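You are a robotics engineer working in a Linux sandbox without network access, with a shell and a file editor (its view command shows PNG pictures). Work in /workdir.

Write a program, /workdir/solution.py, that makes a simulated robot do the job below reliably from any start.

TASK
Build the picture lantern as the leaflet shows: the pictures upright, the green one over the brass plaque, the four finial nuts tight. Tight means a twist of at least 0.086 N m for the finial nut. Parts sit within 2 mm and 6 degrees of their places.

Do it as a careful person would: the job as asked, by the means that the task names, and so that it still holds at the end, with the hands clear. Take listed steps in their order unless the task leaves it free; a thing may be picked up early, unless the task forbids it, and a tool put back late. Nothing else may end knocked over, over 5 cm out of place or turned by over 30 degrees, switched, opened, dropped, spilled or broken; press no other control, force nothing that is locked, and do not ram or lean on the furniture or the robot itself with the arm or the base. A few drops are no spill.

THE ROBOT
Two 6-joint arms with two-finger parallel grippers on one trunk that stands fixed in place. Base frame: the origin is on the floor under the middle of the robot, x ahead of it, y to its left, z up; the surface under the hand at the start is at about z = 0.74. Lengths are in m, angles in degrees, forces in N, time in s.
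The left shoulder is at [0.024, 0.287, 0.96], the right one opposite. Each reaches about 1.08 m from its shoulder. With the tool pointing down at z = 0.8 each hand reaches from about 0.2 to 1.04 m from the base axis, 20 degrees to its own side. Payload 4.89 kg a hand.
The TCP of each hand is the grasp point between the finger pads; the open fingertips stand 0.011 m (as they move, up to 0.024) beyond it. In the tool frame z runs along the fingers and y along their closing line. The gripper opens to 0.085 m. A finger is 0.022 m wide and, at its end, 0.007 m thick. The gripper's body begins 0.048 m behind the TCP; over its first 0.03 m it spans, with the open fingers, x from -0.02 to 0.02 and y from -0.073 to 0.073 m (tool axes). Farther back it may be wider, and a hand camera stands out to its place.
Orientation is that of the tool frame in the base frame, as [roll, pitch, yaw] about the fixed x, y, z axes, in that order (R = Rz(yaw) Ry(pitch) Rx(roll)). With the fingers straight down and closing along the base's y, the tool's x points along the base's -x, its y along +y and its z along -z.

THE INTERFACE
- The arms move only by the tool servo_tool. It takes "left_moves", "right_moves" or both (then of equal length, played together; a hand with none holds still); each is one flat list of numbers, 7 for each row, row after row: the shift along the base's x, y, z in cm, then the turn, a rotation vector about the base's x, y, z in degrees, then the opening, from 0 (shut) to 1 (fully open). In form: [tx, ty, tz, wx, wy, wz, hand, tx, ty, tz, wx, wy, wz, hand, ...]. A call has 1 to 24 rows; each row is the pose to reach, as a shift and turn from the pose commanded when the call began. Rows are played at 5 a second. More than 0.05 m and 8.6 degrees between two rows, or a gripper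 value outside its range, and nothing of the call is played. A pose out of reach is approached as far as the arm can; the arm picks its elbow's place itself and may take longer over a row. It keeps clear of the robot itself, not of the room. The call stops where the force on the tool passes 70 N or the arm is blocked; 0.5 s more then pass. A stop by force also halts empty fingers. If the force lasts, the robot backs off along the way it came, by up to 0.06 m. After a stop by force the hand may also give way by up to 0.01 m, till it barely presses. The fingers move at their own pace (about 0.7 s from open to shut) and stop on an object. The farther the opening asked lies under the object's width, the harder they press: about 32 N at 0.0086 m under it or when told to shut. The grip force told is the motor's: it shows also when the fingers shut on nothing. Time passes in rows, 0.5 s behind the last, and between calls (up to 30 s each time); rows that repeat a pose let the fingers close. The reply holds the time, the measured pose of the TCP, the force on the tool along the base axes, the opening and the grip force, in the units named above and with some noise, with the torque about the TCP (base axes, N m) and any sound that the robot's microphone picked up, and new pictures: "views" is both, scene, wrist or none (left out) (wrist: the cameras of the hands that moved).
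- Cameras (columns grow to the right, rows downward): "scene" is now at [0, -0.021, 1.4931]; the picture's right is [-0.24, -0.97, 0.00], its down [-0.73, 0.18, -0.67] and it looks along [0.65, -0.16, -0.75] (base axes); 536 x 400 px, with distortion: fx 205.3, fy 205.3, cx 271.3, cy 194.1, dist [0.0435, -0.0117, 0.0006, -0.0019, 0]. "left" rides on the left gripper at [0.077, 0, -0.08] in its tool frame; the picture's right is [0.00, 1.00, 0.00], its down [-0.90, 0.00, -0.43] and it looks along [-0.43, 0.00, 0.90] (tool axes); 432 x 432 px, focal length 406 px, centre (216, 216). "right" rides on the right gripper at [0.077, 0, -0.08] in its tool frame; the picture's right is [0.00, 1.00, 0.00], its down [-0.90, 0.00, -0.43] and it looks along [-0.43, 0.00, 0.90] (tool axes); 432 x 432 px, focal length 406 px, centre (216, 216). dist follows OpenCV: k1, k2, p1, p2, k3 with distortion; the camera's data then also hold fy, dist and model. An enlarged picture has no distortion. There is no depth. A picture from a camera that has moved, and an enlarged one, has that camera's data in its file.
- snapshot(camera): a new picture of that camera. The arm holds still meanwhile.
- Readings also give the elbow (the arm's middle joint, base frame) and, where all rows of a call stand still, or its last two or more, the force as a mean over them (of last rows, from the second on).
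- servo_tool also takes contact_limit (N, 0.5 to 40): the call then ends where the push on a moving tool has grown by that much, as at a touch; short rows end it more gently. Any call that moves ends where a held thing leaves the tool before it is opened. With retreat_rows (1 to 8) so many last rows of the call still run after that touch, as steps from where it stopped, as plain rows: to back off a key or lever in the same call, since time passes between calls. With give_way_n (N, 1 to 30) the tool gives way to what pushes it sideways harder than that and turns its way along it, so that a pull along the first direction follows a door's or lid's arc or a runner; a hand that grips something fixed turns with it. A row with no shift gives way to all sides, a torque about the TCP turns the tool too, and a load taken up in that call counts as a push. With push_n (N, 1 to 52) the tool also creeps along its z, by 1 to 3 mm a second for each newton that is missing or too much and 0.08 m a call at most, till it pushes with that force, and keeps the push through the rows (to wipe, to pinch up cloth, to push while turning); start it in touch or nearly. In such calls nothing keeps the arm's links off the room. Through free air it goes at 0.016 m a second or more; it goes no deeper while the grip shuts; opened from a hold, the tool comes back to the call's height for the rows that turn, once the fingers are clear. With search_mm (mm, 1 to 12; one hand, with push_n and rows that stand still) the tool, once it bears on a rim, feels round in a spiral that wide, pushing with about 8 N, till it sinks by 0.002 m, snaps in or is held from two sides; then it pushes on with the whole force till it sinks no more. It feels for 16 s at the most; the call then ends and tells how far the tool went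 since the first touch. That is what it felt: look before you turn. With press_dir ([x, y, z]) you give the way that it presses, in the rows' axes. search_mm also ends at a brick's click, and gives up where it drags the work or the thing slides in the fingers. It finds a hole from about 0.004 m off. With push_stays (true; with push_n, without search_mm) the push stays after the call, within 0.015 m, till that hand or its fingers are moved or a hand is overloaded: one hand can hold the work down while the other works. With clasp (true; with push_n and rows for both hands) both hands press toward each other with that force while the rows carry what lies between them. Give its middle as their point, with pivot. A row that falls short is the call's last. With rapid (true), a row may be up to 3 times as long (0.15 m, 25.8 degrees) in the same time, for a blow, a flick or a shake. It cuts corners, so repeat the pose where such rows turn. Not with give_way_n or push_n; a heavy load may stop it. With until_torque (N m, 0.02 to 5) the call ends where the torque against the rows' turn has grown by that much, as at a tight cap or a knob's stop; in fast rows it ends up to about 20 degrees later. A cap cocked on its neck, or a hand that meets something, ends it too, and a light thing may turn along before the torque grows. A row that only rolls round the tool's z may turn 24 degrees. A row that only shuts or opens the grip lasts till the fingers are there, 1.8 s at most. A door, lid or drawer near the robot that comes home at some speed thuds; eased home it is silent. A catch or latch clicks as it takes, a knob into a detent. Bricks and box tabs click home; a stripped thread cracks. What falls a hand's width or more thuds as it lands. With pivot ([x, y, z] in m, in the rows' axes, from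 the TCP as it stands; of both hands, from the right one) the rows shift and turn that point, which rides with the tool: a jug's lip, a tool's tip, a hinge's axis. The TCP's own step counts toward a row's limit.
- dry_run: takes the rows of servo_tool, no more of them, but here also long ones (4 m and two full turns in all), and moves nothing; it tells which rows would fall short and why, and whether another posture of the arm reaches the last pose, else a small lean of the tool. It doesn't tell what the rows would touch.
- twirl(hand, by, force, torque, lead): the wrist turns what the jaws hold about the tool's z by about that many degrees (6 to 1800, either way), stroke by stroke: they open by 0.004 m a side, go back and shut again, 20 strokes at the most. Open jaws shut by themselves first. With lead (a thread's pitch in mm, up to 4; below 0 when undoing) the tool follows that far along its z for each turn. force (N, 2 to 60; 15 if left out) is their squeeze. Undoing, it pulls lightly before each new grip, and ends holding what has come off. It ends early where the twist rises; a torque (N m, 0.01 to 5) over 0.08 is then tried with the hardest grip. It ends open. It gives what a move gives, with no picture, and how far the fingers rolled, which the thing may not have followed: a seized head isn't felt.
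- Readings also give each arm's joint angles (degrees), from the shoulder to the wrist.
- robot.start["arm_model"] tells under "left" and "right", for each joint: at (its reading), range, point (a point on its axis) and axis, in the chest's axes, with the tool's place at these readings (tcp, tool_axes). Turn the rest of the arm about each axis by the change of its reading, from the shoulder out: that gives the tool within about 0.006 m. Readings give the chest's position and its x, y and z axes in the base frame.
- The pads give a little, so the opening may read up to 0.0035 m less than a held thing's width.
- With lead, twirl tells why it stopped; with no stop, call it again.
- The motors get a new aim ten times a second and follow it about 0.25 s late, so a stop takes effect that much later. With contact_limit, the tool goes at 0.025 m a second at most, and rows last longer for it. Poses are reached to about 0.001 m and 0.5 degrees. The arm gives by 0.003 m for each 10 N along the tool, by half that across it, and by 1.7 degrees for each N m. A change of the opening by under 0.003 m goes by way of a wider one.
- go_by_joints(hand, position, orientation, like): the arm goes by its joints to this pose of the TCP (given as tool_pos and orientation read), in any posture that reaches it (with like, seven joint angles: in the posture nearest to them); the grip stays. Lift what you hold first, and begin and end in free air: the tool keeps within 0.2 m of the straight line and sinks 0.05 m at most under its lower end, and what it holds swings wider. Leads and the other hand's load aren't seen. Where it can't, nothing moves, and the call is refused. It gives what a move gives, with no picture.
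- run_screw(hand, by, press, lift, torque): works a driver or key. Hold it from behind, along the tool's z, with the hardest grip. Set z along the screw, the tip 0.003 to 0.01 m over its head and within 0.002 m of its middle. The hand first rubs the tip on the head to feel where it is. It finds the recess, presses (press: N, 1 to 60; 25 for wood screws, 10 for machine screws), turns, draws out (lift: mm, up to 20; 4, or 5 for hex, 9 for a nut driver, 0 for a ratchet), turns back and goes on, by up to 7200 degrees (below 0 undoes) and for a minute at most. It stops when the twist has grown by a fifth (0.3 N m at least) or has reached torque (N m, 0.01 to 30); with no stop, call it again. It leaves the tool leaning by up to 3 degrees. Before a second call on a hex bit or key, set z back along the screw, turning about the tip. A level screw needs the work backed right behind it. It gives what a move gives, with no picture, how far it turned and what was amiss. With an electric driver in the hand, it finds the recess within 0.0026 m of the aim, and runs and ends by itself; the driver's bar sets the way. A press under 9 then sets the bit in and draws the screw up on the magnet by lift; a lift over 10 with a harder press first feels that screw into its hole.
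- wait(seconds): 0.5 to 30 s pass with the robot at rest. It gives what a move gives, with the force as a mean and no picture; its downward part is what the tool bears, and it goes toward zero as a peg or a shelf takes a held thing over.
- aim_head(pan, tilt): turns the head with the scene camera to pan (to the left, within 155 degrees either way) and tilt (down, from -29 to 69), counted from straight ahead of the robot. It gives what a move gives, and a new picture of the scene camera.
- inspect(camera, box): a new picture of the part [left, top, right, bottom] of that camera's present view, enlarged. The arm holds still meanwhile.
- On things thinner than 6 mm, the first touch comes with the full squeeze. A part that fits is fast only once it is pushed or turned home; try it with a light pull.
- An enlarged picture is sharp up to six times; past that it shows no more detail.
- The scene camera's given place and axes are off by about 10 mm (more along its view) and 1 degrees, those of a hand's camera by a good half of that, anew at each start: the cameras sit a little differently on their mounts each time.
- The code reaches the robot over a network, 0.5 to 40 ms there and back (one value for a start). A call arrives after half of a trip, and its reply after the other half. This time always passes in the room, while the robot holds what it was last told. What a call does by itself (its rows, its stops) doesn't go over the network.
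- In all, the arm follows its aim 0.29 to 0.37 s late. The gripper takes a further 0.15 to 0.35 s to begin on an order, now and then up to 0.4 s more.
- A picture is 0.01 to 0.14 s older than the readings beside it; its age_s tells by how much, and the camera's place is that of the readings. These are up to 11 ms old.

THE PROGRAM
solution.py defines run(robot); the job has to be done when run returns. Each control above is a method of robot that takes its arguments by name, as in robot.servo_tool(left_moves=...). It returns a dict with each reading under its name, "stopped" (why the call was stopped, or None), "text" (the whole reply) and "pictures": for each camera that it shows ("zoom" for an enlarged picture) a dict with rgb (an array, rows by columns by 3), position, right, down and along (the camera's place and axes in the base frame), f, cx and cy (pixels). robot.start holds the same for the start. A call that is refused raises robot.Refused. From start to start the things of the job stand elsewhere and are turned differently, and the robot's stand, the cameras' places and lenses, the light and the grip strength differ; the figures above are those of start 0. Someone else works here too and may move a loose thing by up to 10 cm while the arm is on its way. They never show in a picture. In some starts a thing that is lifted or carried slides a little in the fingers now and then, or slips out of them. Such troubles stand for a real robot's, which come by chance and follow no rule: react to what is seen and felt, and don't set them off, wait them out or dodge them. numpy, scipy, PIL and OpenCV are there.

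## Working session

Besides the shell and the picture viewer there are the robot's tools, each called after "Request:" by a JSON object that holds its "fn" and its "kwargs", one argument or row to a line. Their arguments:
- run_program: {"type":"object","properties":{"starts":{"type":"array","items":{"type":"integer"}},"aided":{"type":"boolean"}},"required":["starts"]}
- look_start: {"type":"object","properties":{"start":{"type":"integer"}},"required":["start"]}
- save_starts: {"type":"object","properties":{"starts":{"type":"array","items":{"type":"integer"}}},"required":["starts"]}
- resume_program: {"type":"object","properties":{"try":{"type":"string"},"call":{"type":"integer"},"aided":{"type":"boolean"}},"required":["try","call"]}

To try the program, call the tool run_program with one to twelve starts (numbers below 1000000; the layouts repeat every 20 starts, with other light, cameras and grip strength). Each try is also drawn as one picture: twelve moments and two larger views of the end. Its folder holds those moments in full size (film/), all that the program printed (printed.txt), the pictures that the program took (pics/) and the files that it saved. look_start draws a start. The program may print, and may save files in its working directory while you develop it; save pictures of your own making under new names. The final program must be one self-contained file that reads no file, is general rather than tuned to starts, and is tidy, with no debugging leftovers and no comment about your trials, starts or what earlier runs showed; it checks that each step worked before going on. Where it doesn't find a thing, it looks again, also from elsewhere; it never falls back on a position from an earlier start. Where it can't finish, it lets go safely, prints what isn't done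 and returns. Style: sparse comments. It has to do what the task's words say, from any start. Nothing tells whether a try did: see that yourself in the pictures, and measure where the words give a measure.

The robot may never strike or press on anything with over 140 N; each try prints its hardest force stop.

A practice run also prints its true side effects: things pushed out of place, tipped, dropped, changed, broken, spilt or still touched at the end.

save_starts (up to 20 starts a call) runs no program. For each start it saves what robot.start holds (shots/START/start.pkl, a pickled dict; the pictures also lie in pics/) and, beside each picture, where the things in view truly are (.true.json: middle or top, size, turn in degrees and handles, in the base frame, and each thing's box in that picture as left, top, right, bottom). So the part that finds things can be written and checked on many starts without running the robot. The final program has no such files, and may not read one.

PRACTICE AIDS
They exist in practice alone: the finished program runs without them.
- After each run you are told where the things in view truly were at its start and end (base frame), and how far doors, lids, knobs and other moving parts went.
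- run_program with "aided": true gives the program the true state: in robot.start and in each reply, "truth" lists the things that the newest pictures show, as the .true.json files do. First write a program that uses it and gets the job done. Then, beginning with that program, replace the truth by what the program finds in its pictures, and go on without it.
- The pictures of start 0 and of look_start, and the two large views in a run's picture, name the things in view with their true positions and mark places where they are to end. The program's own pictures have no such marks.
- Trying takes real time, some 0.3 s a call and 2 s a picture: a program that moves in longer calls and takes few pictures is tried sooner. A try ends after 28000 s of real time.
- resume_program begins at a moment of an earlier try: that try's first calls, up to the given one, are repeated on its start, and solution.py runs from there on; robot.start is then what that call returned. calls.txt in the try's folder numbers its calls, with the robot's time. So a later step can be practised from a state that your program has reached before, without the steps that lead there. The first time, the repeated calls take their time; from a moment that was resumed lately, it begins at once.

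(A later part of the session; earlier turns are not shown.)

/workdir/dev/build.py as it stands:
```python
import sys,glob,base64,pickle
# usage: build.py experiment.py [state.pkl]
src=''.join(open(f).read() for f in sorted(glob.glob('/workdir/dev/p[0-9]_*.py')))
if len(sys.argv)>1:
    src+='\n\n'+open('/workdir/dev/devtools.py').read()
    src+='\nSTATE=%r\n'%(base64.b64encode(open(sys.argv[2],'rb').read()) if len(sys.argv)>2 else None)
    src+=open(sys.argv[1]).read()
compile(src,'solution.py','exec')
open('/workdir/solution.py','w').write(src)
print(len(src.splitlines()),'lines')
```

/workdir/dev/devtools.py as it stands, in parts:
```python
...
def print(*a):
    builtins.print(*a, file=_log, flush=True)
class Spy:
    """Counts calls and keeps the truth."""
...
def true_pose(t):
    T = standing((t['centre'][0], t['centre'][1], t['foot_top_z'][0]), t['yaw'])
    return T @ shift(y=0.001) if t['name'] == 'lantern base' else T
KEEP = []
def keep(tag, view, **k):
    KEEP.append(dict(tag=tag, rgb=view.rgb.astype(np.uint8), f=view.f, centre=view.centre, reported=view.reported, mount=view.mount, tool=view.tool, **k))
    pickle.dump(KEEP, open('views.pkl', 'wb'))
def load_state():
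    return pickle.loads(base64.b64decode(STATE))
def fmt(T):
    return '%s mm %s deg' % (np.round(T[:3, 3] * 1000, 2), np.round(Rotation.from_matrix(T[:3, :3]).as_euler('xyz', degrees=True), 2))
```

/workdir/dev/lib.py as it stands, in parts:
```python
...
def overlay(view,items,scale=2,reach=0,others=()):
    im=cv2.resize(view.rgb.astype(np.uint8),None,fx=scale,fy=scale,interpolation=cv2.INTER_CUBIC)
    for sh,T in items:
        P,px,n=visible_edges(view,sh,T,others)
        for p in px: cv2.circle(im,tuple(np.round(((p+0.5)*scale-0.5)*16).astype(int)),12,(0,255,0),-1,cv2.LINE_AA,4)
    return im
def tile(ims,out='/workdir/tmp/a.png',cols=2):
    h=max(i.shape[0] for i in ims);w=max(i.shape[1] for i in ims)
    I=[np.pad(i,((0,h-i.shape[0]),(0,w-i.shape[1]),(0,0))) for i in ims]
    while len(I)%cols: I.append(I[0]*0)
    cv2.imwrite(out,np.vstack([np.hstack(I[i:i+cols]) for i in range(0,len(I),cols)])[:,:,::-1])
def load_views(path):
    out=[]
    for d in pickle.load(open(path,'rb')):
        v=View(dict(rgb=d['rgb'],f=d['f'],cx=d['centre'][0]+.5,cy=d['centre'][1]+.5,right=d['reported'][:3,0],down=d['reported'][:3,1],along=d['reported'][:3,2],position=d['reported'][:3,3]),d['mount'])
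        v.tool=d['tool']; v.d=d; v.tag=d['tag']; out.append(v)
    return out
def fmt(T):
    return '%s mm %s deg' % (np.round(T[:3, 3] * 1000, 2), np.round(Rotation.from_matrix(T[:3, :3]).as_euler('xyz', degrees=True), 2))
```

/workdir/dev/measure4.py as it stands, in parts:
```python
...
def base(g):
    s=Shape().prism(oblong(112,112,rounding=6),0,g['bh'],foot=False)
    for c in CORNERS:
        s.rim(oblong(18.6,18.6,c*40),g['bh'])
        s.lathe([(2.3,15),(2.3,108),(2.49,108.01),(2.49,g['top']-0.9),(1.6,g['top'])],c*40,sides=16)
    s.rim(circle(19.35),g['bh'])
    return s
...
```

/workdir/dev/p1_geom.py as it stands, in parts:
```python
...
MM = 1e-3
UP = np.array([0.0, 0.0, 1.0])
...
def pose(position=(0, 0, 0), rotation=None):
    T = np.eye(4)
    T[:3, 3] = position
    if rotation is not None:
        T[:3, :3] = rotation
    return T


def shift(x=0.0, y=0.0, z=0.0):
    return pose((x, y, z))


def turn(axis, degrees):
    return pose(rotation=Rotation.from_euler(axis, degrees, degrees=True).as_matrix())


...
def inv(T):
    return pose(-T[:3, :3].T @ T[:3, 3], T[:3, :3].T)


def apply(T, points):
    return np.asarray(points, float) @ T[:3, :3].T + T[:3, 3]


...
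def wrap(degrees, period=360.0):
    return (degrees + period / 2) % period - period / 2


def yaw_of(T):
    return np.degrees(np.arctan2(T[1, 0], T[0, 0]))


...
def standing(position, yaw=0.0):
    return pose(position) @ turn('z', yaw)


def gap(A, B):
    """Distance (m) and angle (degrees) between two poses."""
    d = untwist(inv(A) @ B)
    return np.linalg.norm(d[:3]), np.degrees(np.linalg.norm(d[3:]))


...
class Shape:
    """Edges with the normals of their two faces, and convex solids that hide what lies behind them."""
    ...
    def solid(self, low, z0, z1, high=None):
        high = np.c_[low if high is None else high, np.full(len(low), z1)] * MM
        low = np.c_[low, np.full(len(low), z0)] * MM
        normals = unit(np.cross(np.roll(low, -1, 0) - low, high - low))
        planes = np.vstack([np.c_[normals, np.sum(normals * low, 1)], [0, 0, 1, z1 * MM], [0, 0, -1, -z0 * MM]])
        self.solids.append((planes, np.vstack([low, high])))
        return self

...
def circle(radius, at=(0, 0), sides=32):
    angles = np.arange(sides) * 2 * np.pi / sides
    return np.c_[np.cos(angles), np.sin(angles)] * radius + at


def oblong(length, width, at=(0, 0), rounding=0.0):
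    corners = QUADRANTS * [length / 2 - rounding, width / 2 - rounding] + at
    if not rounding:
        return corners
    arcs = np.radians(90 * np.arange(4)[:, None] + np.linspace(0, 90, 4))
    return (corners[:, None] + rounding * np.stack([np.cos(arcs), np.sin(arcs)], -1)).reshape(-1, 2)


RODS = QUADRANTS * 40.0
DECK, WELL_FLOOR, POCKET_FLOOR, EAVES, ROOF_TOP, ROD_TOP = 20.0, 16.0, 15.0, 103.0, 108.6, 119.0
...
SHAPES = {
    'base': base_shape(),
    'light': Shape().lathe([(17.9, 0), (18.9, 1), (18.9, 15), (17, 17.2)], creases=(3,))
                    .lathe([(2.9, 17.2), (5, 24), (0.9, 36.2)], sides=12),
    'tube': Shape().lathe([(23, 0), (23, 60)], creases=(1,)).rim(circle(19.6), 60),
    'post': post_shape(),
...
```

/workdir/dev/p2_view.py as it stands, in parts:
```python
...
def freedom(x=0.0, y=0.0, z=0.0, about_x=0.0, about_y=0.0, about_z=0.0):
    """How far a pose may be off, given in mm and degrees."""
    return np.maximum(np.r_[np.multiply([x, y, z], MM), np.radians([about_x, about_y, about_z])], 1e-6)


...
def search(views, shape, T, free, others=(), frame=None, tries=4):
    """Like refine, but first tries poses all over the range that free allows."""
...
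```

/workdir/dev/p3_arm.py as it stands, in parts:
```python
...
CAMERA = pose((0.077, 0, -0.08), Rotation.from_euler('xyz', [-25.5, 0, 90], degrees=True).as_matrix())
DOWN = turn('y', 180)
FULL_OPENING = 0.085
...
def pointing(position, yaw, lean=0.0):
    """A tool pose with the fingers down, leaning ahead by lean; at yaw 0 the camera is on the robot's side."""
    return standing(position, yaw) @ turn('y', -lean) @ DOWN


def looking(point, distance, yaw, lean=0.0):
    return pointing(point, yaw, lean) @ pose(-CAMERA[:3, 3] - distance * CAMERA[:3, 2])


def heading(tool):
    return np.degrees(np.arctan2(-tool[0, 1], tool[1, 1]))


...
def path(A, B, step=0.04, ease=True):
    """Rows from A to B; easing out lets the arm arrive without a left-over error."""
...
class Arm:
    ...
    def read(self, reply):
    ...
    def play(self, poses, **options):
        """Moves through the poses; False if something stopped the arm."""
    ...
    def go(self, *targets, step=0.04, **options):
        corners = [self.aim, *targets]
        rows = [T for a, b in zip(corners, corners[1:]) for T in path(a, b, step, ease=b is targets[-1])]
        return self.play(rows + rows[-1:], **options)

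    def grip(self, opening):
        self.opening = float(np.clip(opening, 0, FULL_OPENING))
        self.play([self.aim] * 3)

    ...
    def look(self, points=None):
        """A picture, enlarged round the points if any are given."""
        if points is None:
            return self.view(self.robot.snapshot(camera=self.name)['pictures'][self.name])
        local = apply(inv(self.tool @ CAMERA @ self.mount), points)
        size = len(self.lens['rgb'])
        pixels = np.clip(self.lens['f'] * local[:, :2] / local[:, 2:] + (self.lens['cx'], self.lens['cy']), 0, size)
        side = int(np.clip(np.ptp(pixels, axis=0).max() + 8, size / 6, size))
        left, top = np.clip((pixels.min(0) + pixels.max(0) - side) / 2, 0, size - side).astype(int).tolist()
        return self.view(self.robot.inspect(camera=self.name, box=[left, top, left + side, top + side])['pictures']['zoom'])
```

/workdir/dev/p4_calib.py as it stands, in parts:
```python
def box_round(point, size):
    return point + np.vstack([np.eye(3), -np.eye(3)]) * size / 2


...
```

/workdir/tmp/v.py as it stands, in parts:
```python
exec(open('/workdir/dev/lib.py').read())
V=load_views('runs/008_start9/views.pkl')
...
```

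View /workdir/tmp/a.png

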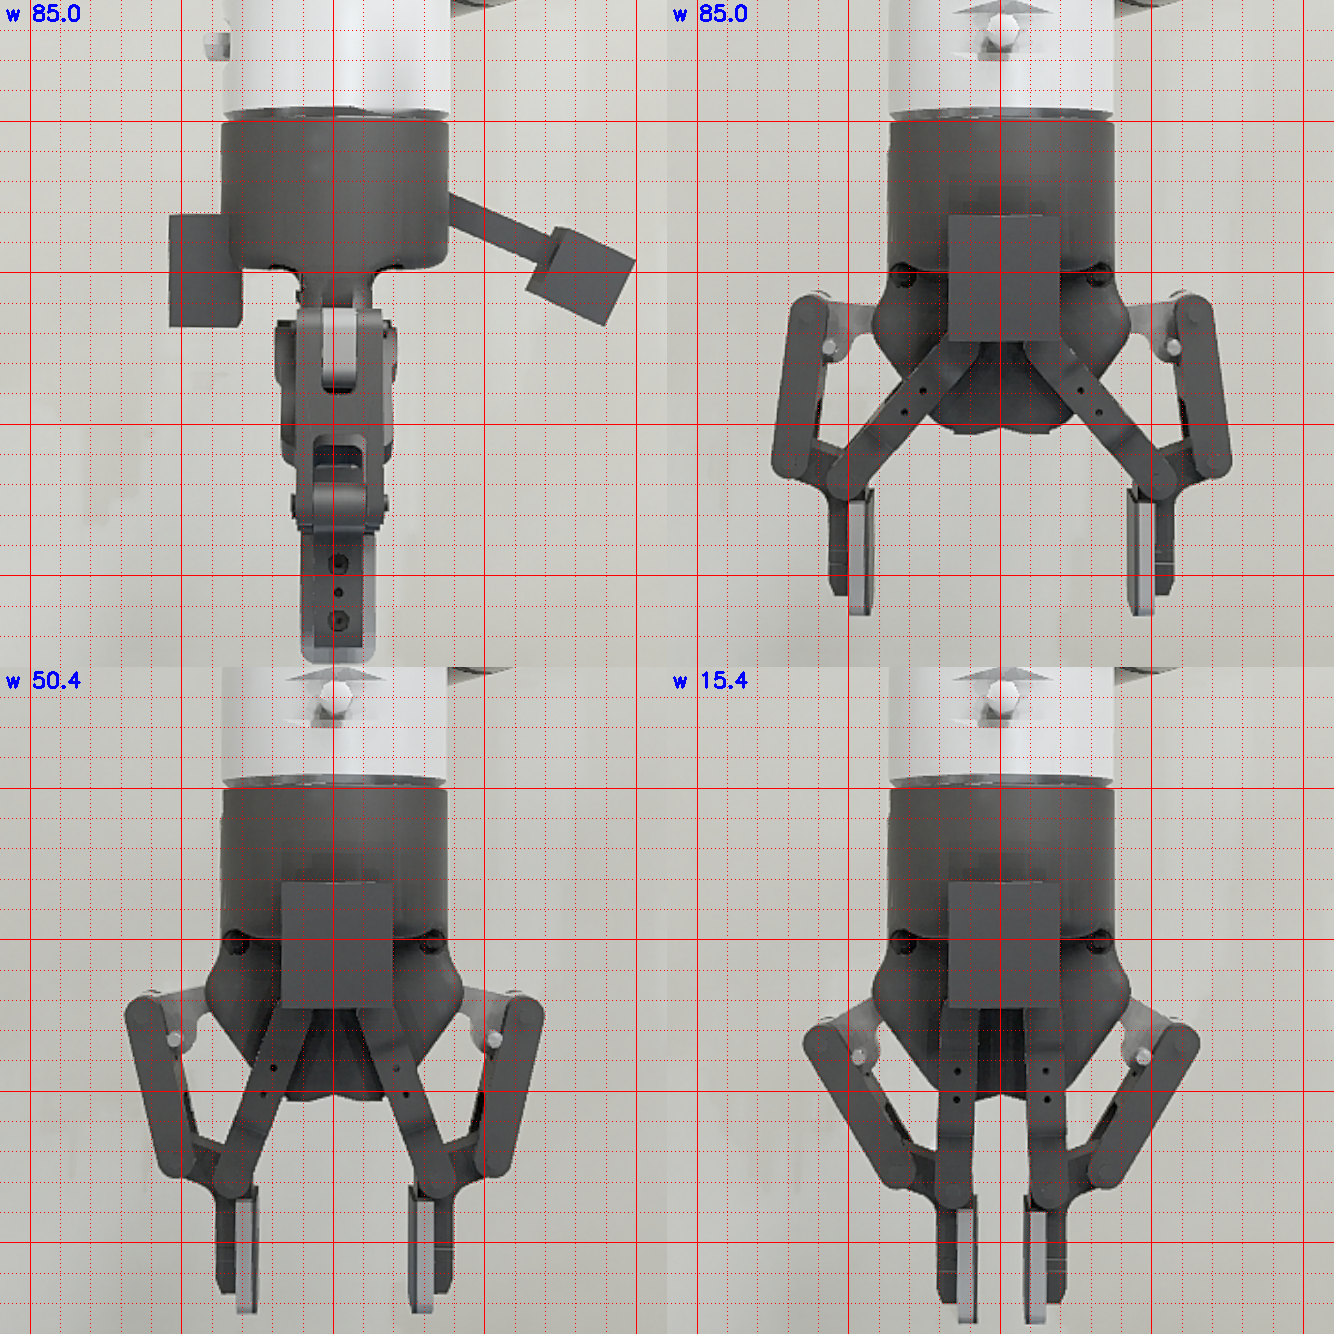

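```bash
cd /workdir; cat >> dev/p1_geom.py <<'E'


def fingertip(width):
    """How far beyond the TCP the fingers end at that opening (both in mm)."""
    return np.sqrt(57 ** 2 - (width / 2 - 5.5) ** 2) - 33


def finger_shape(width):
    shape, half, tip = Shape(), width / 2, fingertip(width)
    for side in (1, -1):
        shape.solid(oblong(23, 8, (0, side * (half + 3.5))), tip - 40, tip)
        shape.solid(oblong(17, 14, (0, side * (half + 7))), tip - 40, tip - 6)
        shape.solid(oblong(40, 72, (0, side * 36)), -80, tip - 38, oblong(32, 33, (0, side * (half + 15.5))))
    return shape


HAND_BODY = (Shape().solid(oblong(40, 86), -100, -47, oblong(36, 44)).solid(circle(40, sides=8), -200, -100)
             .solid(circle(65, sides=8), -310, -185).solid(oblong(26, 34, (-42, 0)), -120, -81)
             .solid(oblong(66, 30, (69, 0)), -125, -80))
E
cat > dev/x2.py <<'E'
Kind = namedtuple('Kind', 'width grip period entry')
KINDS = {
    'light': Kind(37.8, 29, None, DECK),
    'tube': Kind(46, 56, None, WELL_FLOOR + 17.2),
    'post': Kind(17.9, 84, 90, ROD_TOP),
    'panel': Kind(3.8, 87, 180, EAVES),
    'roof': Kind(18, 41, None, ROD_TOP),
    'nut': Kind(17.8, 27, None, ROD_TOP),
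}
NAMES = {'battery tea light': 'light', 'diffuser tube': 'tube', 'corner post': 'post', 'lantern roof': 'roof', 'finial nut': 'nut'}

def hand_of(arm, body=True):
    return [(finger_shape(arm.width / MM), arm.tool)] + [(HAND_BODY, arm.tool)] * body

class Job:
    def __init__(self, robot):
        self.robot = robot
        self.L, self.R = Arm(robot, 'left'), Arm(robot, 'right'); self.L.other, self.R.other = self.R, self.L
        self.built = []

    def save(self, tag):
        pickle.dump(dict(n=self.robot.n, base=self.base, truth=self.truth, mounts=(self.L.mount, self.R.mount), aims=(self.L.aim, self.R.aim),
                         openings=(self.L.opening, self.R.opening), built=self.built, held=getattr(self, 'held', None)), open('state_%s.pkl' % tag, 'wb'))
        print('== saved', tag, 'at call', self.robot.n, 'time', self.robot.last['time_s'])

    def load(self):
        s = load_state(); self.robot.n = s['n']; self.base = s['base']; self.truth = s['truth']; self.built = s.get('built', []); self.held = s.get('held')
        self.L.mount, self.R.mount = s['mounts']; self.L.aim, self.R.aim = s['aims']; self.L.opening, self.R.opening = s.get('openings', (0.085, 0.085))
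        self.table = self.base[2, 3]

    def travel(self, arm, target, hang=0.024):
        z = self.table + 0.165 + hang
        corners = []
        if np.linalg.norm((arm.aim - target)[:2, 3]) > 0.004 or gap(arm.aim, target)[1] > 3:
            corners = [shift(z=z - T[2, 3]) @ T for T in (arm.aim, target) if T[2, 3] < z - 0.002]
        ok = arm.go(*corners, target)
        g = gap(arm.aim, arm.tool)
        if not ok or g[0] > 0.003 or g[1] > 1: print('!! travel', arm.name, ok, g)

    def watch(self, arm):
        pose_ = looking(apply(self.base, (0, 0, 0.1)), 0.47, -arm.side * 62, 30)
        if gap(arm.aim, pose_)[0] > 0.02:
            arm.opening = 0.085
            self.travel(arm, pose_)

    def settle(self, arm, target, tip, tol, axis=None):
        goal = apply(target, tip)
        arm.go(target)
        for k in range(10):
            miss = goal - apply(arm.tool, tip)
            e = np.linalg.norm(miss[:2]) if axis is None else max(abs(miss @ axis), np.linalg.norm(miss[:2]) * tol / 0.0006)
            if e < tol: break
            want = pose(arm.tool[:3, 3] + miss, target[:3, :3])
            arm.play(path(arm.aim, shift(z=0.012) @ want, ease=False) + path(shift(z=0.012) @ want, want) + [want])
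        print('   settle', k, 'miss', miss * 1000, 'aim-tool', (arm.aim - arm.tool)[:3, 3] * 1000, 'angle', round(gap(target, arm.tool)[1], 2))

    def lower(self, arm, z, step, limit):
        ok = arm.go(shift(z=z - arm.aim[2, 3]) @ arm.aim, step=step, contact_limit=limit)
        print('   lower to %.1f: %s at %s force %s' % ((z - self.table) * 1000, ok, (arm.tool[:3, 3] - (0, 0, self.table)) * 1000, arm.force))
        return ok

    def pick(self, arm, kind, T, yaw, others=()):
        k, shape = KINDS[kind], SHAPES[kind]
        arm.opening = (k.width + 14) * MM
        self.travel(arm, pointing(T[:3, 3] + UP * (k.grip * MM + 0.09), yaw))
        view = arm.look(apply(T, np.vstack([shape.corners + d for d in box_round(np.zeros(3), 0.02)])))
        lean = 2.5 if kind in ('panel',) else 1 if kind == 'post' else 0
        fit = search([view], shape, T, freedom(6, 6, 0.2, lean, lean * (kind == 'post'), 3 * (kind in ('post', 'panel', 'roof'))), list(others) + hand_of(arm, False))
        keep('pick ' + kind, view, items=[(kind, fit.T)])
        print('pick', kind, fmt(inv(T) @ fit.T), round(fit.score, 2), fit.count)
        P = fit.T
        if k.period: yaw = yaw + wrap(yaw_of(P) - yaw, k.period)
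        grasp = P @ pointing((0, 0, k.grip * MM), yaw - yaw_of(P))
        top = shape.corners[:, 2].max()
        above = grasp @ shift(z=-(top + 0.03 - k.grip * MM))
        self.settle(arm, above, np.zeros(3), 0.0006)
        arm.go(grasp, step=0.005, contact_limit=6)
        print('   at grasp', fmt(inv(grasp) @ arm.tool))
        arm.grip(0)
        print('   width', arm.width, 'force', arm.force, self.robot.last[arm.name + '_finger_force'])
        self.held = inv(arm.tool) @ P
        arm.go(arm.aim @ shift(z=-0.03), step=0.006)
        print('   lifted: width', arm.width, 'force', arm.force)

    def lantern(self):
        return [(SHAPES[k], self.base @ T) for k, T in self.built]

    def sight(self, arm, kind):
        shape = SHAPES[kind]
        P = arm.tool @ self.held
        pts = np.vstack([apply(self.base, SHAPES['base'].corners), apply(P, shape.corners)])
        views = [arm.look(pts), arm.other.look(pts)]
        fits = []
        for view, own in zip(views, (True, False)):
            others = self.lantern() + hand_of(arm, not own) + [(shape, P)]
            fits.append(search([view], SHAPES['base'], self.base, freedom(4, 4, 0.5, 0.1, 0.1, 1.5), others))
            print('   base by', 'own' if own else 'other', fmt(inv(self.base) @ fits[-1].T), round(fits[-1].score, 2), fits[-1].count)
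        B = fits[0].T
        views[1].reported = B @ inv(fits[1].T) @ views[1].reported
        P = views[0].tool @ self.held
        others = self.lantern() + hand_of(arm, False)
        fit = search(views, shape, P, freedom(3, 0.7, 3, 1, 4, 1.5), others, frame=views[0].tool @ shift(z=0.012))
        one = search(views[:1], shape, P, freedom(3, 0.7, 3, 1, 4, 1.5), others, frame=views[0].tool @ shift(z=0.012))
        print('   held change', fmt(inv(P) @ fit.T), round(fit.score, 2), fit.count, ' own only', fmt(inv(P) @ one.T), round(one.score, 2))
        for v in views: keep('sight ' + kind, v, items=[(kind, fit.T), ('base', B)], others=others)
        self.held = inv(views[0].tool) @ fit.T
        self.base = standing((*B[:2, 3], self.table), yaw_of(B))
        return B

    def hover(self, arm, kind, seat):
        k = KINDS[kind]
        lift = k.entry * MM - seat[2, 3] + (0.012 if kind != 'tube' else 0.025)
        self.travel(arm, self.base @ shift(z=lift) @ seat @ inv(self.held), k.grip * MM)
        B = self.sight(arm, kind)
        return B

    def seat_for(self, kind, seat, period):
        """Of the equal seats the one with the hand's heading nearest to 0."""
        options = [seat @ turn('z', a) for a in np.arange(0, 360, period)]
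        return min(options, key=lambda S: abs(heading(self.base @ S @ inv(self.held))))

    def place(self, arm, kind, seat, tol=0.0004, axis=None):
        k = KINDS[kind]
        B = self.hover(arm, kind, seat)
        lift = k.entry * MM - seat[2, 3]
        target = B @ shift(z=lift + 0.005) @ seat @ inv(self.held)
        self.settle(arm, target, self.held[:3, 3], tol, axis)
        z0 = (B @ seat @ inv(self.held))[2, 3]
        ok = self.lower(arm, max(z0 + lift - 0.005, z0 - 0.004), 0.001, 3)
        if ok and lift > 0.02: ok = self.lower(arm, z0 + 0.009, 0.003, 4)
        if ok: ok = self.lower(arm, z0 - 0.005, 0.001, 3)
        self.robot.wait(seconds=0.5); arm.read(self.robot.last)
        print('   ended', fmt(inv(B @ seat) @ arm.tool @ self.held), arm.force)
        arm.grip((k.width + 10) * MM)
        print('   released', fmt(inv(B @ seat) @ arm.tool @ self.held), arm.force)
        arm.go(shift(z=0.03) @ arm.aim, step=0.01)
        self.travel(arm, shift(z=0.07) @ arm.aim)
        pts = apply(self.base @ seat, np.vstack([SHAPES[kind].corners + d for d in box_round(np.zeros(3), 0.03)]))
        views = [arm.look(pts), arm.other.look(pts)]
        others = self.lantern() + [(SHAPES['base'], self.base)] + hand_of(arm, False)
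        fit = search(views, SHAPES[kind], self.base @ seat, freedom(2, 2, 4, 1, 1, 2), others)
        print('   placed', fmt(inv(self.base @ seat) @ fit.T), round(fit.score, 2), fit.count)
        for v in views: keep('placed ' + kind, v, items=[(kind, fit.T)], others=others)
        self.built.append((kind, seat))

    def things(self, name):
        return [true_pose(t) for t in self.truth if t['name'] == name]

    def arm_for(self, T):
        arm = self.L if T[1, 3] > self.base[1, 3] else self.R
        self.watch(arm.other)
        return arm

    def rounds(self):
        for name, z in (('battery tea light', WELL_FLOOR), ('diffuser tube', DECK)):
            T = self.things(name)[0]; T[2, 3] = self.table; kind = NAMES[name]
            arm = self.arm_for(T)
            self.pick(arm, kind, standing(T[:3, 3], yaw_of(self.base)), 0) if False else self.pick(arm, kind, standing(T[:3, 3], 0), 0)
            self.place(arm, kind, self.seat_for(kind, shift(z=z * MM), 90))
            self.save(kind)

    def posts(self):
        Ts = self.things('corner post')
        for i, (T, rod) in enumerate(zip(Ts, RODS)):
            arm = self.arm_for(T)
            self.pick(arm, 'post', T, wrap(yaw_of(T), 90), [(SHAPES['post'], X) for X in Ts[i + 1:]])
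            self.place(arm, 'post', self.seat_for('post', shift(*rod * MM, POCKET_FLOOR * MM), 90))
            self.save('post%d' % i)

    def panels(self):
        for name, a in (('winter panel', -90), ('autumn panel', 180), ('summer panel', 90), ('spring panel', 0)):
            T = self.things(name)[0]
            arm = self.arm_for(T)
            self.pick(arm, 'panel', T, wrap(yaw_of(T), 180), [(Shape().solid(oblong(54, 17), 0, 19), T)])
            seat = self.seat_for('panel', turn('z', a) @ shift(0, -0.04, DECK * MM), 180)
            self.place(arm, 'panel', seat, 0.0002, (self.base @ seat)[:3, 1])
            self.save(name.split()[0])

    def roof(self):
        T = self.things('lantern roof')[0]; T[2, 3] = self.table
        arm = self.arm_for(T)
        self.pick(arm, 'roof', T, wrap(yaw_of(T), 90))
        self.place(arm, 'roof', self.seat_for('roof', shift(z=EAVES * MM), 90))
        self.save('roof')
E
cat dev/x2.py > tmp/x.py; cat >> tmp/x.py <<'E'
def run(robot):
    job = Job(Spy(robot)); job.load()
    job.rounds(); job.posts()
E
python3 dev/build.py tmp/x.py runs/008_start9/state.pkl
```

```text
825 lines
```

Request:
{"fn": "resume_program", "kwargs": {
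  "try": "runs/008_start9",
  "call": 33,
  "aided": true
}}

```text
start 9: the program crashed; ended at 64 s after 0 calls; force stops 0; side effects: none; picture: runs/009_start9/film.png
truly, at the start (base frame, m): lantern base middle [0.551, 0.02, 0.799], turned -20.0 degrees; battery tea light middle [0.539, -0.278, 0.758], turned 65.0 degrees; diffuser tube middle [0.554, 0.218, 0.77], turned 71.0 degrees; corner post middle [0.704, -0.068, 0.792], turned -95.0 degrees; corner post middle [0.7, -0.112, 0.792], turned -95.0 degrees; corner post middle [0.696, -0.157, 0.792], turned -95.0 degrees; corner post middle [0.692, -0.202, 0.792], turned -95.0 degrees; spring panel middle [0.64, 0.293, 0.786], turned 0.0 degrees; summer panel middle [0.639, 0.397, 0.786], turned 0.0 degrees; autumn panel middle [0.641, 0.241, 0.786], turned 0.0 degrees; winter panel middle [0.64, 0.348, 0.786], turned 0.0 degrees; lantern roof middle [0.588, -0.159, 0.76], turned 96.0 degrees; finial nut middle [0.531, 0.311, 0.752], turned -46.0 degrees; finial nut middle [0.469, 0.394, 0.752], turned -50.0 degrees; finial nut middle [0.639, 0.132, 0.752], turned -125.0 degrees; finial nut middle [0.68, 0.173, 0.752], turned 130.0 degrees
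truly, at the end (base frame, m): lantern base middle [0.551, 0.02, 0.799], turned -20.0 degrees; battery tea light middle [0.539, -0.278, 0.758], turned 65.0 degrees; diffuser tube middle [0.554, 0.218, 0.77], turned 71.0 degrees; corner post middle [0.704, -0.068, 0.792], turned -95.0 degrees; corner post middle [0.7, -0.112, 0.792], turned -95.0 degrees; corner post middle [0.696, -0.157, 0.792], turned -95.0 degrees; corner post middle [0.692, -0.202, 0.792], turned -95.0 degrees; spring panel middle [0.64, 0.293, 0.786], turned 0.0 degrees; summer panel middle [0.639, 0.397, 0.786], turned 0.0 degrees; autumn panel middle [0.641, 0.241, 0.786], turned 0.0 degrees; winter panel middle [0.64, 0.348, 0.786], turned 0.0 degrees; lantern roof middle [0.588, -0.159, 0.76], turned 96.0 degrees; finial nut middle [0.531, 0.311, 0.752], turned -46.0 degrees; finial nut middle [0.469, 0.394, 0.752], turned -50.0 degrees; finial nut middle [0.639, 0.132, 0.752], turned -125.0 degrees; finial nut middle [0.68, 0.173, 0.752], turned 130.0 degrees
Traceback (most recent call last):
  File "solution.py", line 824, in run
    job = Job(Spy(robot)); job.load()
  File "solution.py", line 656, in __init__
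    self.L, self.R = Arm(robot, 'left'), Arm(robot, 'right'); self.L.other, self.R.other = self.R, self.L
                     ~~~^^^^^^^^^^^^^^^
  File "solution.py", line 505, in __init__
    self.lens = robot.start['pictures'][name]
                ~~~~~~~~~~~~~~~~~~~~~~~^^^^^^
KeyError: 'left'
```

```bash
cd /workdir; python3 - <<'E'
p='/workdir/dev/p3_arm.py'
s=open(p).read()
s=s.replace("        self.lens = robot.start['pictures'][name]\n","")
s=s.replace("""        size = len(self.lens['rgb'])
        pixels = np.clip(self.lens['f'] * local[:, :2] / local[:, 2:] + (self.lens['cx'], self.lens['cy']), 0, size)
        side = int(np.clip(np.ptp(pixels, axis=0).max() + 8, size / 6, size))
        left, top = np.clip((pixels.min(0) + pixels.max(0) - side) / 2, 0, size - side).astype(int).tolist()
""","""        pixels = np.clip(FOCAL_LENGTH * local[:, :2] / local[:, 2:] + PICTURE / 2, 0, PICTURE)
        side = int(np.clip(np.ptp(pixels, axis=0).max() + 8, PICTURE / 6, PICTURE))
        left, top = np.clip((pixels.min(0) + pixels.max(0) - side) / 2, 0, PICTURE - side).astype(int).tolist()
""")
s=s.replace("DOWN = turn","FOCAL_LENGTH, PICTURE = 406, 432\nDOWN = turn")
open(p,'w').write(s)
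E
python3 dev/build.py tmp/x.py runs/008_start9/state.pkl
```

```text
824 lines
```

Request:
{"fn": "resume_program", "kwargs": {
  "try": "runs/008_start9",
  "call": 33,
  "aided": true
}}

```text
start 9: the program crashed; ended at 84 s after 10 calls; force stops 0; side effects: ln light is still touched; picture: runs/010_start9/film.png
truly, at the start (base frame, m): lantern base middle [0.551, 0.02, 0.799], turned -20.0 degrees; battery tea light middle [0.539, -0.278, 0.758], turned 65.0 degrees; diffuser tube middle [0.554, 0.218, 0.77], turned 71.0 degrees; corner post middle [0.704, -0.068, 0.792], turned -95.0 degrees; corner post middle [0.7, -0.112, 0.792], turned -95.0 degrees; corner post middle [0.696, -0.157, 0.792], turned -95.0 degrees; corner post middle [0.692, -0.202, 0.792], turned -95.0 degrees; spring panel middle [0.64, 0.293, 0.786], turned 0.0 degrees; summer panel middle [0.639, 0.397, 0.786], turned 0.0 degrees; autumn panel middle [0.641, 0.241, 0.786], turned 0.0 degrees; winter panel middle [0.64, 0.348, 0.786], turned 0.0 degrees; lantern roof middle [0.588, -0.159, 0.76], turned 96.0 degrees; finial nut middle [0.531, 0.311, 0.752], turned -46.0 degrees; finial nut middle [0.469, 0.394, 0.752], turned -50.0 degrees; finial nut middle [0.639, 0.132, 0.752], turned -125.0 degrees; finial nut middle [0.68, 0.173, 0.752], turned 130.0 degrees
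truly, at the end (base frame, m): lantern base middle [0.551, 0.02, 0.799], turned -20.0 degrees; battery tea light middle [0.552, 0.021, 0.79], turned 45.0 degrees; diffuser tube middle [0.554, 0.218, 0.77], turned 71.0 degrees; corner post middle [0.704, -0.068, 0.792], turned -95.0 degrees; corner post middle [0.7, -0.112, 0.792], turned -95.0 degrees; corner post middle [0.696, -0.157, 0.792], turned -95.0 degrees; corner post middle [0.692, -0.202, 0.792], turned -95.0 degrees; spring panel middle [0.64, 0.293, 0.786], turned 0.0 degrees; summer panel middle [0.639, 0.397, 0.786], turned 0.0 degrees; autumn panel middle [0.641, 0.241, 0.786], turned 0.0 degrees; winter panel middle [0.64, 0.348, 0.786], turned 0.0 degrees; lantern roof middle [0.588, -0.159, 0.76], turned 96.0 degrees; finial nut middle [0.531, 0.311, 0.752], turned -46.0 degrees; finial nut middle [0.469, 0.394, 0.752], turned -50.0 degrees; finial nut middle [0.639, 0.132, 0.752], turned -125.0 degrees; finial nut middle [0.68, 0.173, 0.752], turned 130.0 degrees
Traceback (most recent call last):
  File "solution.py", line 824, in run
    job.rounds(); job.posts()
    ~~~~~~~~~~^^
  File "solution.py", line 796, in rounds
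    self.place(arm, kind, self.seat_for(kind, shift(z=z * MM), 90))
    ~~~~~~~~~~^^^^^^^^^^^^^^^^^^^^^^^^^^^^^^^^^^^^^^^^^^^^^^^^^^^^^
  File "solution.py", line 761, in place
    B = self.hover(arm, kind, seat)
  File "solution.py", line 751, in hover
    B = self.sight(arm, kind)
  File "solution.py", line 742, in sight
    for v in views: keep('sight ' + kind, v, items=[(kind, fit.T), ('base', B)], others=others)
                    ~~~~^^^^^^^^^^^^^^^^^^^^^^^^^^^^^^^^^^^^^^^^^^^^^^^^^^^^^^^^^^^^^^^^^^^^^^^
  File "solution.py", line 631, in keep
    pickle.dump(KEEP, open('views.pkl', 'wb'))
    ~~~~~~~~~~~^^^^^^^^^^^^^^^^^^^^^^^^^^^^^^^
_pickle.PicklingError: Can't pickle <class '<run_path>.Shape'>: import of module '<run_path>' failed
```

```bash
cd /workdir; cat $(ls -d runs/* | tail -1)/log.txt
```

```text
pick light [-0.26  0.3   0.14] mm [0. 0. 0.] deg 0.74 453
   settle 0 miss [ 0.4402 -0.3047  0.4705] aim-tool [ 0.4402 -0.3047  0.4705] angle 0.22
   at grasp [ 0.74  0.3  -0.13] mm [-0.2 -0.1 -0. ] deg
   width 0.0382 force [-0.04 -0.13  0.3 ] 42.8
   lifted: width 0.0382 force [-0.4 -1.   0.6]
   base by own [-0.13  0.4  -0.18] mm [ 0.01 -0.02  0.  ] deg 0.84 580
   base by other [-0.08 -0.47  0.03] mm [0.04 0.02 0.15] deg 0.93 509
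   held change [-0.3   0.69 -0.15] mm [-0.03  0.17  0.31] deg 0.82 235  own only [-0.41  0.69 -0.  ] mm [-0.02  0.22  0.04] deg 0.86
```

```bash
cd /workdir; python3 - <<'E'
p='/workdir/dev/devtools.py'
s=open(p).read()
s=s.replace("def keep(tag, view, **k):\n","def keep(tag, view, **k):\n    k['others'] = [(o.solids, T) for o, T in k.get('others', ())]\n")
s=s.replace("    pickle.dump(KEEP, open('views.pkl', 'wb'))","    pickle.dump(KEEP.pop(), _views); _views.flush()")
s=s.replace("KEEP = []","KEEP = []; _views = open('views.pkl', 'wb')")
open(p,'w').write(s)
p='/workdir/dev/lib.py'
s=open(p).read()
s=s.replace("    for d in pickle.load(open(path,'rb')):","    f=open(path,'rb'); D=[]\n    while True:\n        try: d=pickle.load(f)\n        except EOFError: break\n        D+=d if isinstance(d,list) else [d]\n    for d in D:")
s=s.replace("out.append(v)\n","out.append(v)\n        v.others=[]\n        for so,T in d.get('others',()):\n            sh=Shape(); sh.solids=so; v.others.append((sh,T))\n        v.items=[(SHAPES[k],T) for k,T in d.get('items',())]\n")
s+='''
def show(V,cols=4,scale=1,marks=True):
    ims=[]
    for v in V:
        im=overlay(v,v.items if marks else [],scale,others=v.others); cv2.putText(im,v.tag,(5,15),0,0.5,(255,255,0),1); ims.append(im)
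    tile(ims,cols=cols)
def last(): return sorted(glob.glob('/workdir/runs/*'))[-1]
'''
open(p,'w').write(s)
E
python3 dev/build.py tmp/x.py runs/008_start9/state.pkl
```

```text
825 lines
```

Request:
{"fn": "resume_program", "kwargs": {
  "try": "runs/008_start9",
  "call": 33,
  "aided": true
}}

```text
start 9: the program ran to its end; ended at 368 s after 172 calls; force stops 0; side effects: none; picture: runs/011_start9/film.png
truly, at the start (base frame, m): lantern base middle [0.551, 0.02, 0.799], turned -20.0 degrees; battery tea light middle [0.539, -0.278, 0.758], turned 65.0 degrees; diffuser tube middle [0.554, 0.218, 0.77], turned 71.0 degrees; corner post middle [0.704, -0.068, 0.792], turned -95.0 degrees; corner post middle [0.7, -0.112, 0.792], turned -95.0 degrees; corner post middle [0.696, -0.157, 0.792], turned -95.0 degrees; corner post middle [0.692, -0.202, 0.792], turned -95.0 degrees; spring panel middle [0.64, 0.293, 0.786], turned 0.0 degrees; summer panel middle [0.639, 0.397, 0.786], turned 0.0 degrees; autumn panel middle [0.641, 0.241, 0.786], turned 0.0 degrees; winter panel middle [0.64, 0.348, 0.786], turned 0.0 degrees; lantern roof middle [0.588, -0.159, 0.76], turned 96.0 degrees; finial nut middle [0.531, 0.311, 0.752], turned -46.0 degrees; finial nut middle [0.469, 0.394, 0.752], turned -50.0 degrees; finial nut middle [0.639, 0.132, 0.752], turned -125.0 degrees; finial nut middle [0.68, 0.173, 0.752], turned 130.0 degrees
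truly, at the end (base frame, m): lantern base middle [0.551, 0.02, 0.799], turned -19.0 degrees; battery tea light middle [0.552, 0.021, 0.774], turned 44.0 degrees; diffuser tube middle [0.552, 0.021, 0.79], turned 54.0 degrees; corner post middle [0.603, 0.046, 0.8], turned -110.0 degrees; corner post middle [0.527, 0.072, 0.8], turned -110.0 degrees; corner post middle [0.5, -0.004, 0.802], turned -109.0 degrees; corner post middle [0.575, -0.03, 0.8], turned -110.0 degrees; spring panel middle [0.64, 0.293, 0.786], turned 0.0 degrees; summer panel middle [0.639, 0.397, 0.786], turned 0.0 degrees; autumn panel middle [0.641, 0.241, 0.786], turned 0.0 degrees; winter panel middle [0.64, 0.348, 0.786], turned 0.0 degrees; lantern roof middle [0.588, -0.159, 0.76], turned 96.0 degrees; finial nut middle [0.531, 0.311, 0.752], turned -46.0 degrees; finial nut middle [0.469, 0.394, 0.752], turned -50.0 degrees; finial nut middle [0.639, 0.132, 0.752], turned -125.0 degrees; finial nut middle [0.68, 0.173, 0.752], turned 130.0 degrees
```

```bash
cd /workdir; cat $(ls -d runs/* | tail -1)/log.txt
```

```text
pick light [-0.25  0.03 -0.  ] mm [0. 0. 0.] deg 0.75 454
   settle 0 miss [-0.4517  0.3309  0.1345] aim-tool [-0.4517  0.3309  0.1345] angle 0.22
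   at grasp [-0.05 -0.03 -0.77] mm [-0.2 -0.1 -0. ] deg
   width 0.0383 force [-0.2   0.04  0.3 ] 42.8
   lifted: width 0.0383 force [-0.2 -0.3 -0.6]
   base by own [-0.11  0.45 -0.18] mm [ 0.02 -0.01  0.01] deg 0.85 578
   base by other [-0.11 -0.44 -0.02] mm [0.04 0.01 0.17] deg 0.92 505
   held change [0.05 0.39 0.02] mm [-0.04  0.27  0.01] deg 0.8 236  own only [-0.11  0.38  0.21] mm [-0.02  0.34  0.13] deg 0.82
   settle 5 miss [0.2381 0.068  0.2952] aim-tool [0.2381 0.068  0.2952] angle 0.29
   [50] servo_tool stopped: stopped in row 9 (right hand): the force on the tool changed by as much as was asked; the commanded pose now lies on the row's line, as far along as the tool got
   [50] servo_tool: stopped in row 9 (right hand): the force on the tool changed by as much as was asked; the commanded pose now lies on the row's line, as far along as the tool got
   lower to 44.8: False at [551.3     20.6     49.0653] force [-0.5  0.   0.2]
   ended [ 0.62 -0.32  3.6 ] mm [ 0.25 -0.1   0.23] deg [-0.64  0.91  0.76]
   released [ 0.72 -0.28  3.6 ] mm [ 0.25 -0.1   0.23] deg [-0.15  0.25  0.18]
   placed [-0.67 -0.62  0.64] mm [0.03 0.1  1.5 ] deg 0.68 471
== saved light at call 56 time 103.4
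pick tube [ 0.43  0.02 -0.4 ] mm [ 0. -0. -0.] deg 0.85 461
   settle 9 miss [-0.3719 -0.0755 -1.1612] aim-tool [-0.3719 -0.0755 -1.1612] angle 0.51
   at grasp [-0.57  0.18  0.04] mm [ 0.3  0.4 -0.1] deg
   width 0.0452 force [0.1  0.08 0.17] 42.4
   lifted: width 0.0452 force [0.7 1.3 0. ]
   base by own [ 0.18 -0.24  0.16] mm [-0.    0.03  0.17] deg 0.87 377
   base by other [ 0.84 -0.31  0.05] mm [-0.   -0.01 -0.04] deg 0.91 670
   held change [ 0.15 -0.08  0.12] mm [-0.07 -0.4  -0.57] deg 0.7 425  own only [ 0.2  -0.1  -0.15] mm [-0.05 -0.32 -0.42] deg 0.66
   settle 9 miss [-0.2272  0.3027 -0.2749] aim-tool [-0.1352  0.2708 -0.2769] angle 0.39
   lower to 84.2: True at [553.9     20.8     85.7653] force [-0.4  0.  -0.7]
   [87] servo_tool stopped: stopped in row 12 (left hand): the force on the tool changed by as much as was asked; the commanded pose now lies on the row's line, as far along as the tool got
   [87] servo_tool: stopped in row 12 (left hand): the force on the tool changed by as much as was asked; the commanded pose now lies on the row's line, as far along as the tool got
   lower to 71.0: False at [553.5     20.7     75.9653] force [-0.7  0.3  0.3]
   ended [ 0.97  0.66 -0.02] mm [ 0.02  0.37 -0.13] deg [0.04 0.06 0.12]
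   released [1.44 0.83 0.08] mm [ 0.02  0.37 -0.13] deg [-0.15 -0.09 -0.13]
   placed [ 1.37  0.01 -0.43] mm [-0.34 -0.68 -0.82] deg 0.62 666
== saved tube at call 93 time 169.2
pick post [-0.59 -0.1  -0.13] mm [ 0.18 -0.11 -0.26] deg 0.87 450
   settle 9 miss [ 0.1982 -1.0358 -0.9295] aim-tool [ 1.0982 -2.0358 -0.4295] angle 0.69
   at grasp [ 0.17  1.9  -0.73] mm [0.19 0.09 0.64] deg
   width 0.018 force [ 0.   -0.62  0.09] 42.8
   lifted: width 0.018 force [-1.2  0.1 -0.7]
   base by own [-0.26  0.07 -0.1 ] mm [-0.05 -0.01 -0.17] deg 0.87 386
   base by other [-0.06 -0.47  0.22] mm [-0.01  0.    0.03] deg 0.87 459
   held change [-0.5   0.15 -0.24] mm [ 0.33 -0.98 -1.08] deg 0.83 474  own only [-0.58  0.69 -1.79] mm [-0.53 -0.9  -0.82] deg 0.89
   settle 2 miss [-0.2956 -0.2496 -1.6148] aim-tool [-0.2956 -0.2496 -1.6148] angle 0.53
   lower to 199.0: True at [602.6     45.4    200.2653] force [ 1.7 -2.2  0.1]
   lower to 109.0: True at [602.2     45.1    110.0653] force [0.3 1.1 0.8]
   [120] servo_tool stopped: stopped in row 6 (right hand): the force on the tool changed by as much as was asked; the commanded pose now lies on the row's line, as far along as the tool got
   [120] servo_tool: stopped in row 6 (right hand): the force on the tool changed by as much as was asked; the commanded pose now lies on the row's line, as far along as the tool got
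   lower to 95.0: False at [602.5     45.2    107.1653] force [1.  1.  0.6]
   ended [-0.79 -0.37  7.42] mm [-0.11  0.25 -0.33] deg [ 1.58  1.85 -0.32]
   released [-0.79 -0.37  7.42] mm [-0.11  0.25 -0.33] deg [0.25 0.51 0.02]
   placed [-0.89 -0.34  1.4 ] mm [-0.05 -0.07 -0.18] deg 0.78 879
== saved post0 at call 126 time 229.2
pick post [ 0.16 -0.11 -0.16] mm [ 0.19 -0.11 -0.25] deg 0.85 447
   settle 3 miss [0.1038 0.516  0.8404] aim-tool [0.1038 0.516  0.8404] angle 0.23
   at grasp [-0.7  -0.08 -0.36] mm [-0.11  0.19  0.05] deg
   width 0.018 force [-0.16  0.12  0.19] 42.9
   lifted: width 0.018 force [-0.1 -0.1  0.5]
   base by own [0.32 0.16 0.24] mm [-0.1  -0.01  0.46] deg 0.86 457
   base by other [ 0.33 -0.17  0.24] mm [-0.02  0.01  0.62] deg 0.93 375
   held change [-0.26 -0.   -0.33] mm [ 0.04 -0.05 -0.54] deg 0.74 610  own only [-0.33  0.16 -1.35] mm [-0.68 -0.   -0.23] deg 0.83
   settle 5 miss [-0.2692  0.1852  0.4756] aim-tool [-0.2692  0.1852  0.4756] angle 0.39
   lower to 198.8: True at [528.1     71.3    198.2653] force [-0.3  0.  -0.2]
   lower to 108.8: True at [527.8     71.6    109.0653] force [-0.5  0.2 -0.1]
   [148] servo_tool stopped: stopped in row 5 (right hand): the force on the tool changed by as much as was asked; the commanded pose now lies on the row's line, as far along as the tool got
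   [148] servo_tool: stopped in row 5 (right hand): the force on the tool changed by as much as was asked; the commanded pose now lies on the row's line, as far along as the tool got
   lower to 94.8: False at [528.2     71.7    107.4653] force [-0.7  0.   0.5]
   ended [-0.5   0.25  7.63] mm [-0.18  0.04 -0.34] deg [-0.36  0.11 -0.18]
   released [-0.5   0.25  7.63] mm [-0.18  0.04 -0.34] deg [-0.09  0.06  0.08]
   placed [-0.14 -0.13  1.39] mm [-0.   -0.08 -0.74] deg 0.78 865
== saved post1 at call 154 time 278.9
pick post [-0.11 -0.12 -0.18] mm [ 0.19 -0.13 -0.21] deg 0.86 448
   settle 1 miss [0.3204 0.4165 1.3147] aim-tool [0.3204 0.4165 1.3147] angle 0.33
   at grasp [ 0.28 -0.56  0.42] mm [-0.03 -0.11 -0.31] deg
   width 0.0181 force [-0.03 -0.35  0.03] 43.5
   lifted: width 0.0181 force [ 0.1 -0.5  0.3]
   base by own [ 0.4   0.31 -0.25] mm [-0.08 -0.03 -0.31] deg 0.91 259
   base by other [ 0.22 -0.03  0.26] mm [-0.01  0.01 -0.09] deg 0.78 302
   held change [-0.2  -0.37 -0.12] mm [-0.02  0.31  0.21] deg 0.82 548  own only [-0.18 -0.17 -1.07] mm [-0.72  0.3   0.01] deg 0.82
   settle 3 miss [ 0.2951 -0.0223  1.1282] aim-tool [ 0.2951 -0.0223  1.1282] angle 0.4
   lower to 197.6: True at [500.2     -3.4    197.0653] force [0.7 1.4 0.2]
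   lower to 107.6: True at [500.3     -2.9    107.1653] force [ 0.6 -1.2  0.1]
   [172] servo_tool stopped: stopped in row 12 (right hand): the force on the tool changed by as much as was asked; the commanded pose now lies on the row's line, as far along as the tool got
   [172] servo_tool: stopped in row 12 (right hand): the force on the tool changed by as much as was asked; the commanded pose now lies on the row's line, as far along as the tool got
   lower to 93.6: False at [500.1     -2.5    100.0653] force [ 1.3 -0.8  1.3]
   ended [-0.09 -0.65  1.57] mm [ 0.45 -0.14  0.16] deg [ 1.74 -0.15 -0.05]
   released [-0.09 -0.65  1.57] mm [ 0.45 -0.14  0.16] deg [ 0.35 -0.17  0.03]
   placed [ 0.57 -1.26  4.1 ] mm [-0.65 -0.1   0.29] deg 0.77 932
== saved post2 at call 178 time 324.3
pick post [-0.36 -0.96 -0.21] mm [ 0.18 -0.15 -0.3 ] deg 0.85 451
   settle 0 miss [ 0.1394 -0.1278  0.7888] aim-tool [ 0.1394 -0.1278  0.7888] angle 0.18
   at grasp [-0.04  0.23  1.49] mm [-0.05  0.18 -0.  ] deg
   width 0.0176 force [0.07 0.23 0.3 ] 42.4
   lifted: width 0.0176 force [-0.2 -0.6 -0.4]
   base by own [-0.46  0.11 -0.31] mm [-0.05 -0.04  0.15] deg 0.88 232
   base by other [-0.42 -0.64  0.17] mm [-0.01  0.01  0.27] deg 0.76 214
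   held change [-0.41 -0.19 -2.8 ] mm [ 0.15 -0.17 -0.5 ] deg 0.86 416  own only [-0.43  0.25 -4.2 ] mm [-0.68 -0.14 -0.56] deg 0.91
   settle 9 miss [0.304  1.1437 0.5923] aim-tool [-1.596   0.0437  0.4923] angle 0.38
   [199] servo_tool stopped: stopped in row 6 (right hand): the force on the tool changed by as much as was asked; the commanded pose now lies on the row's line, as far along as the tool got
   [199] servo_tool: stopped in row 6 (right hand): the force on the tool changed by as much as was asked; the commanded pose now lies on the row's line, as far along as the tool got
   lower to 199.1: False at [576.7    -30.4    203.1653] force [-0.1  0.6  0.2]
   ended [ -0.42   0.54 103.21] mm [-0.12  0.33 -0.09] deg [-0.02 -0.3  -0.13]
   released [ -1.07   1.63 103.11] mm [-0.02  0.33 -0.09] deg [-0.03 -0.1  -0.08]
   placed [ 0.49 -0.89  1.45] mm [-0.19 -0.13 -0.43] deg 0.71 663
== saved post3 at call 205 time 367.4
```

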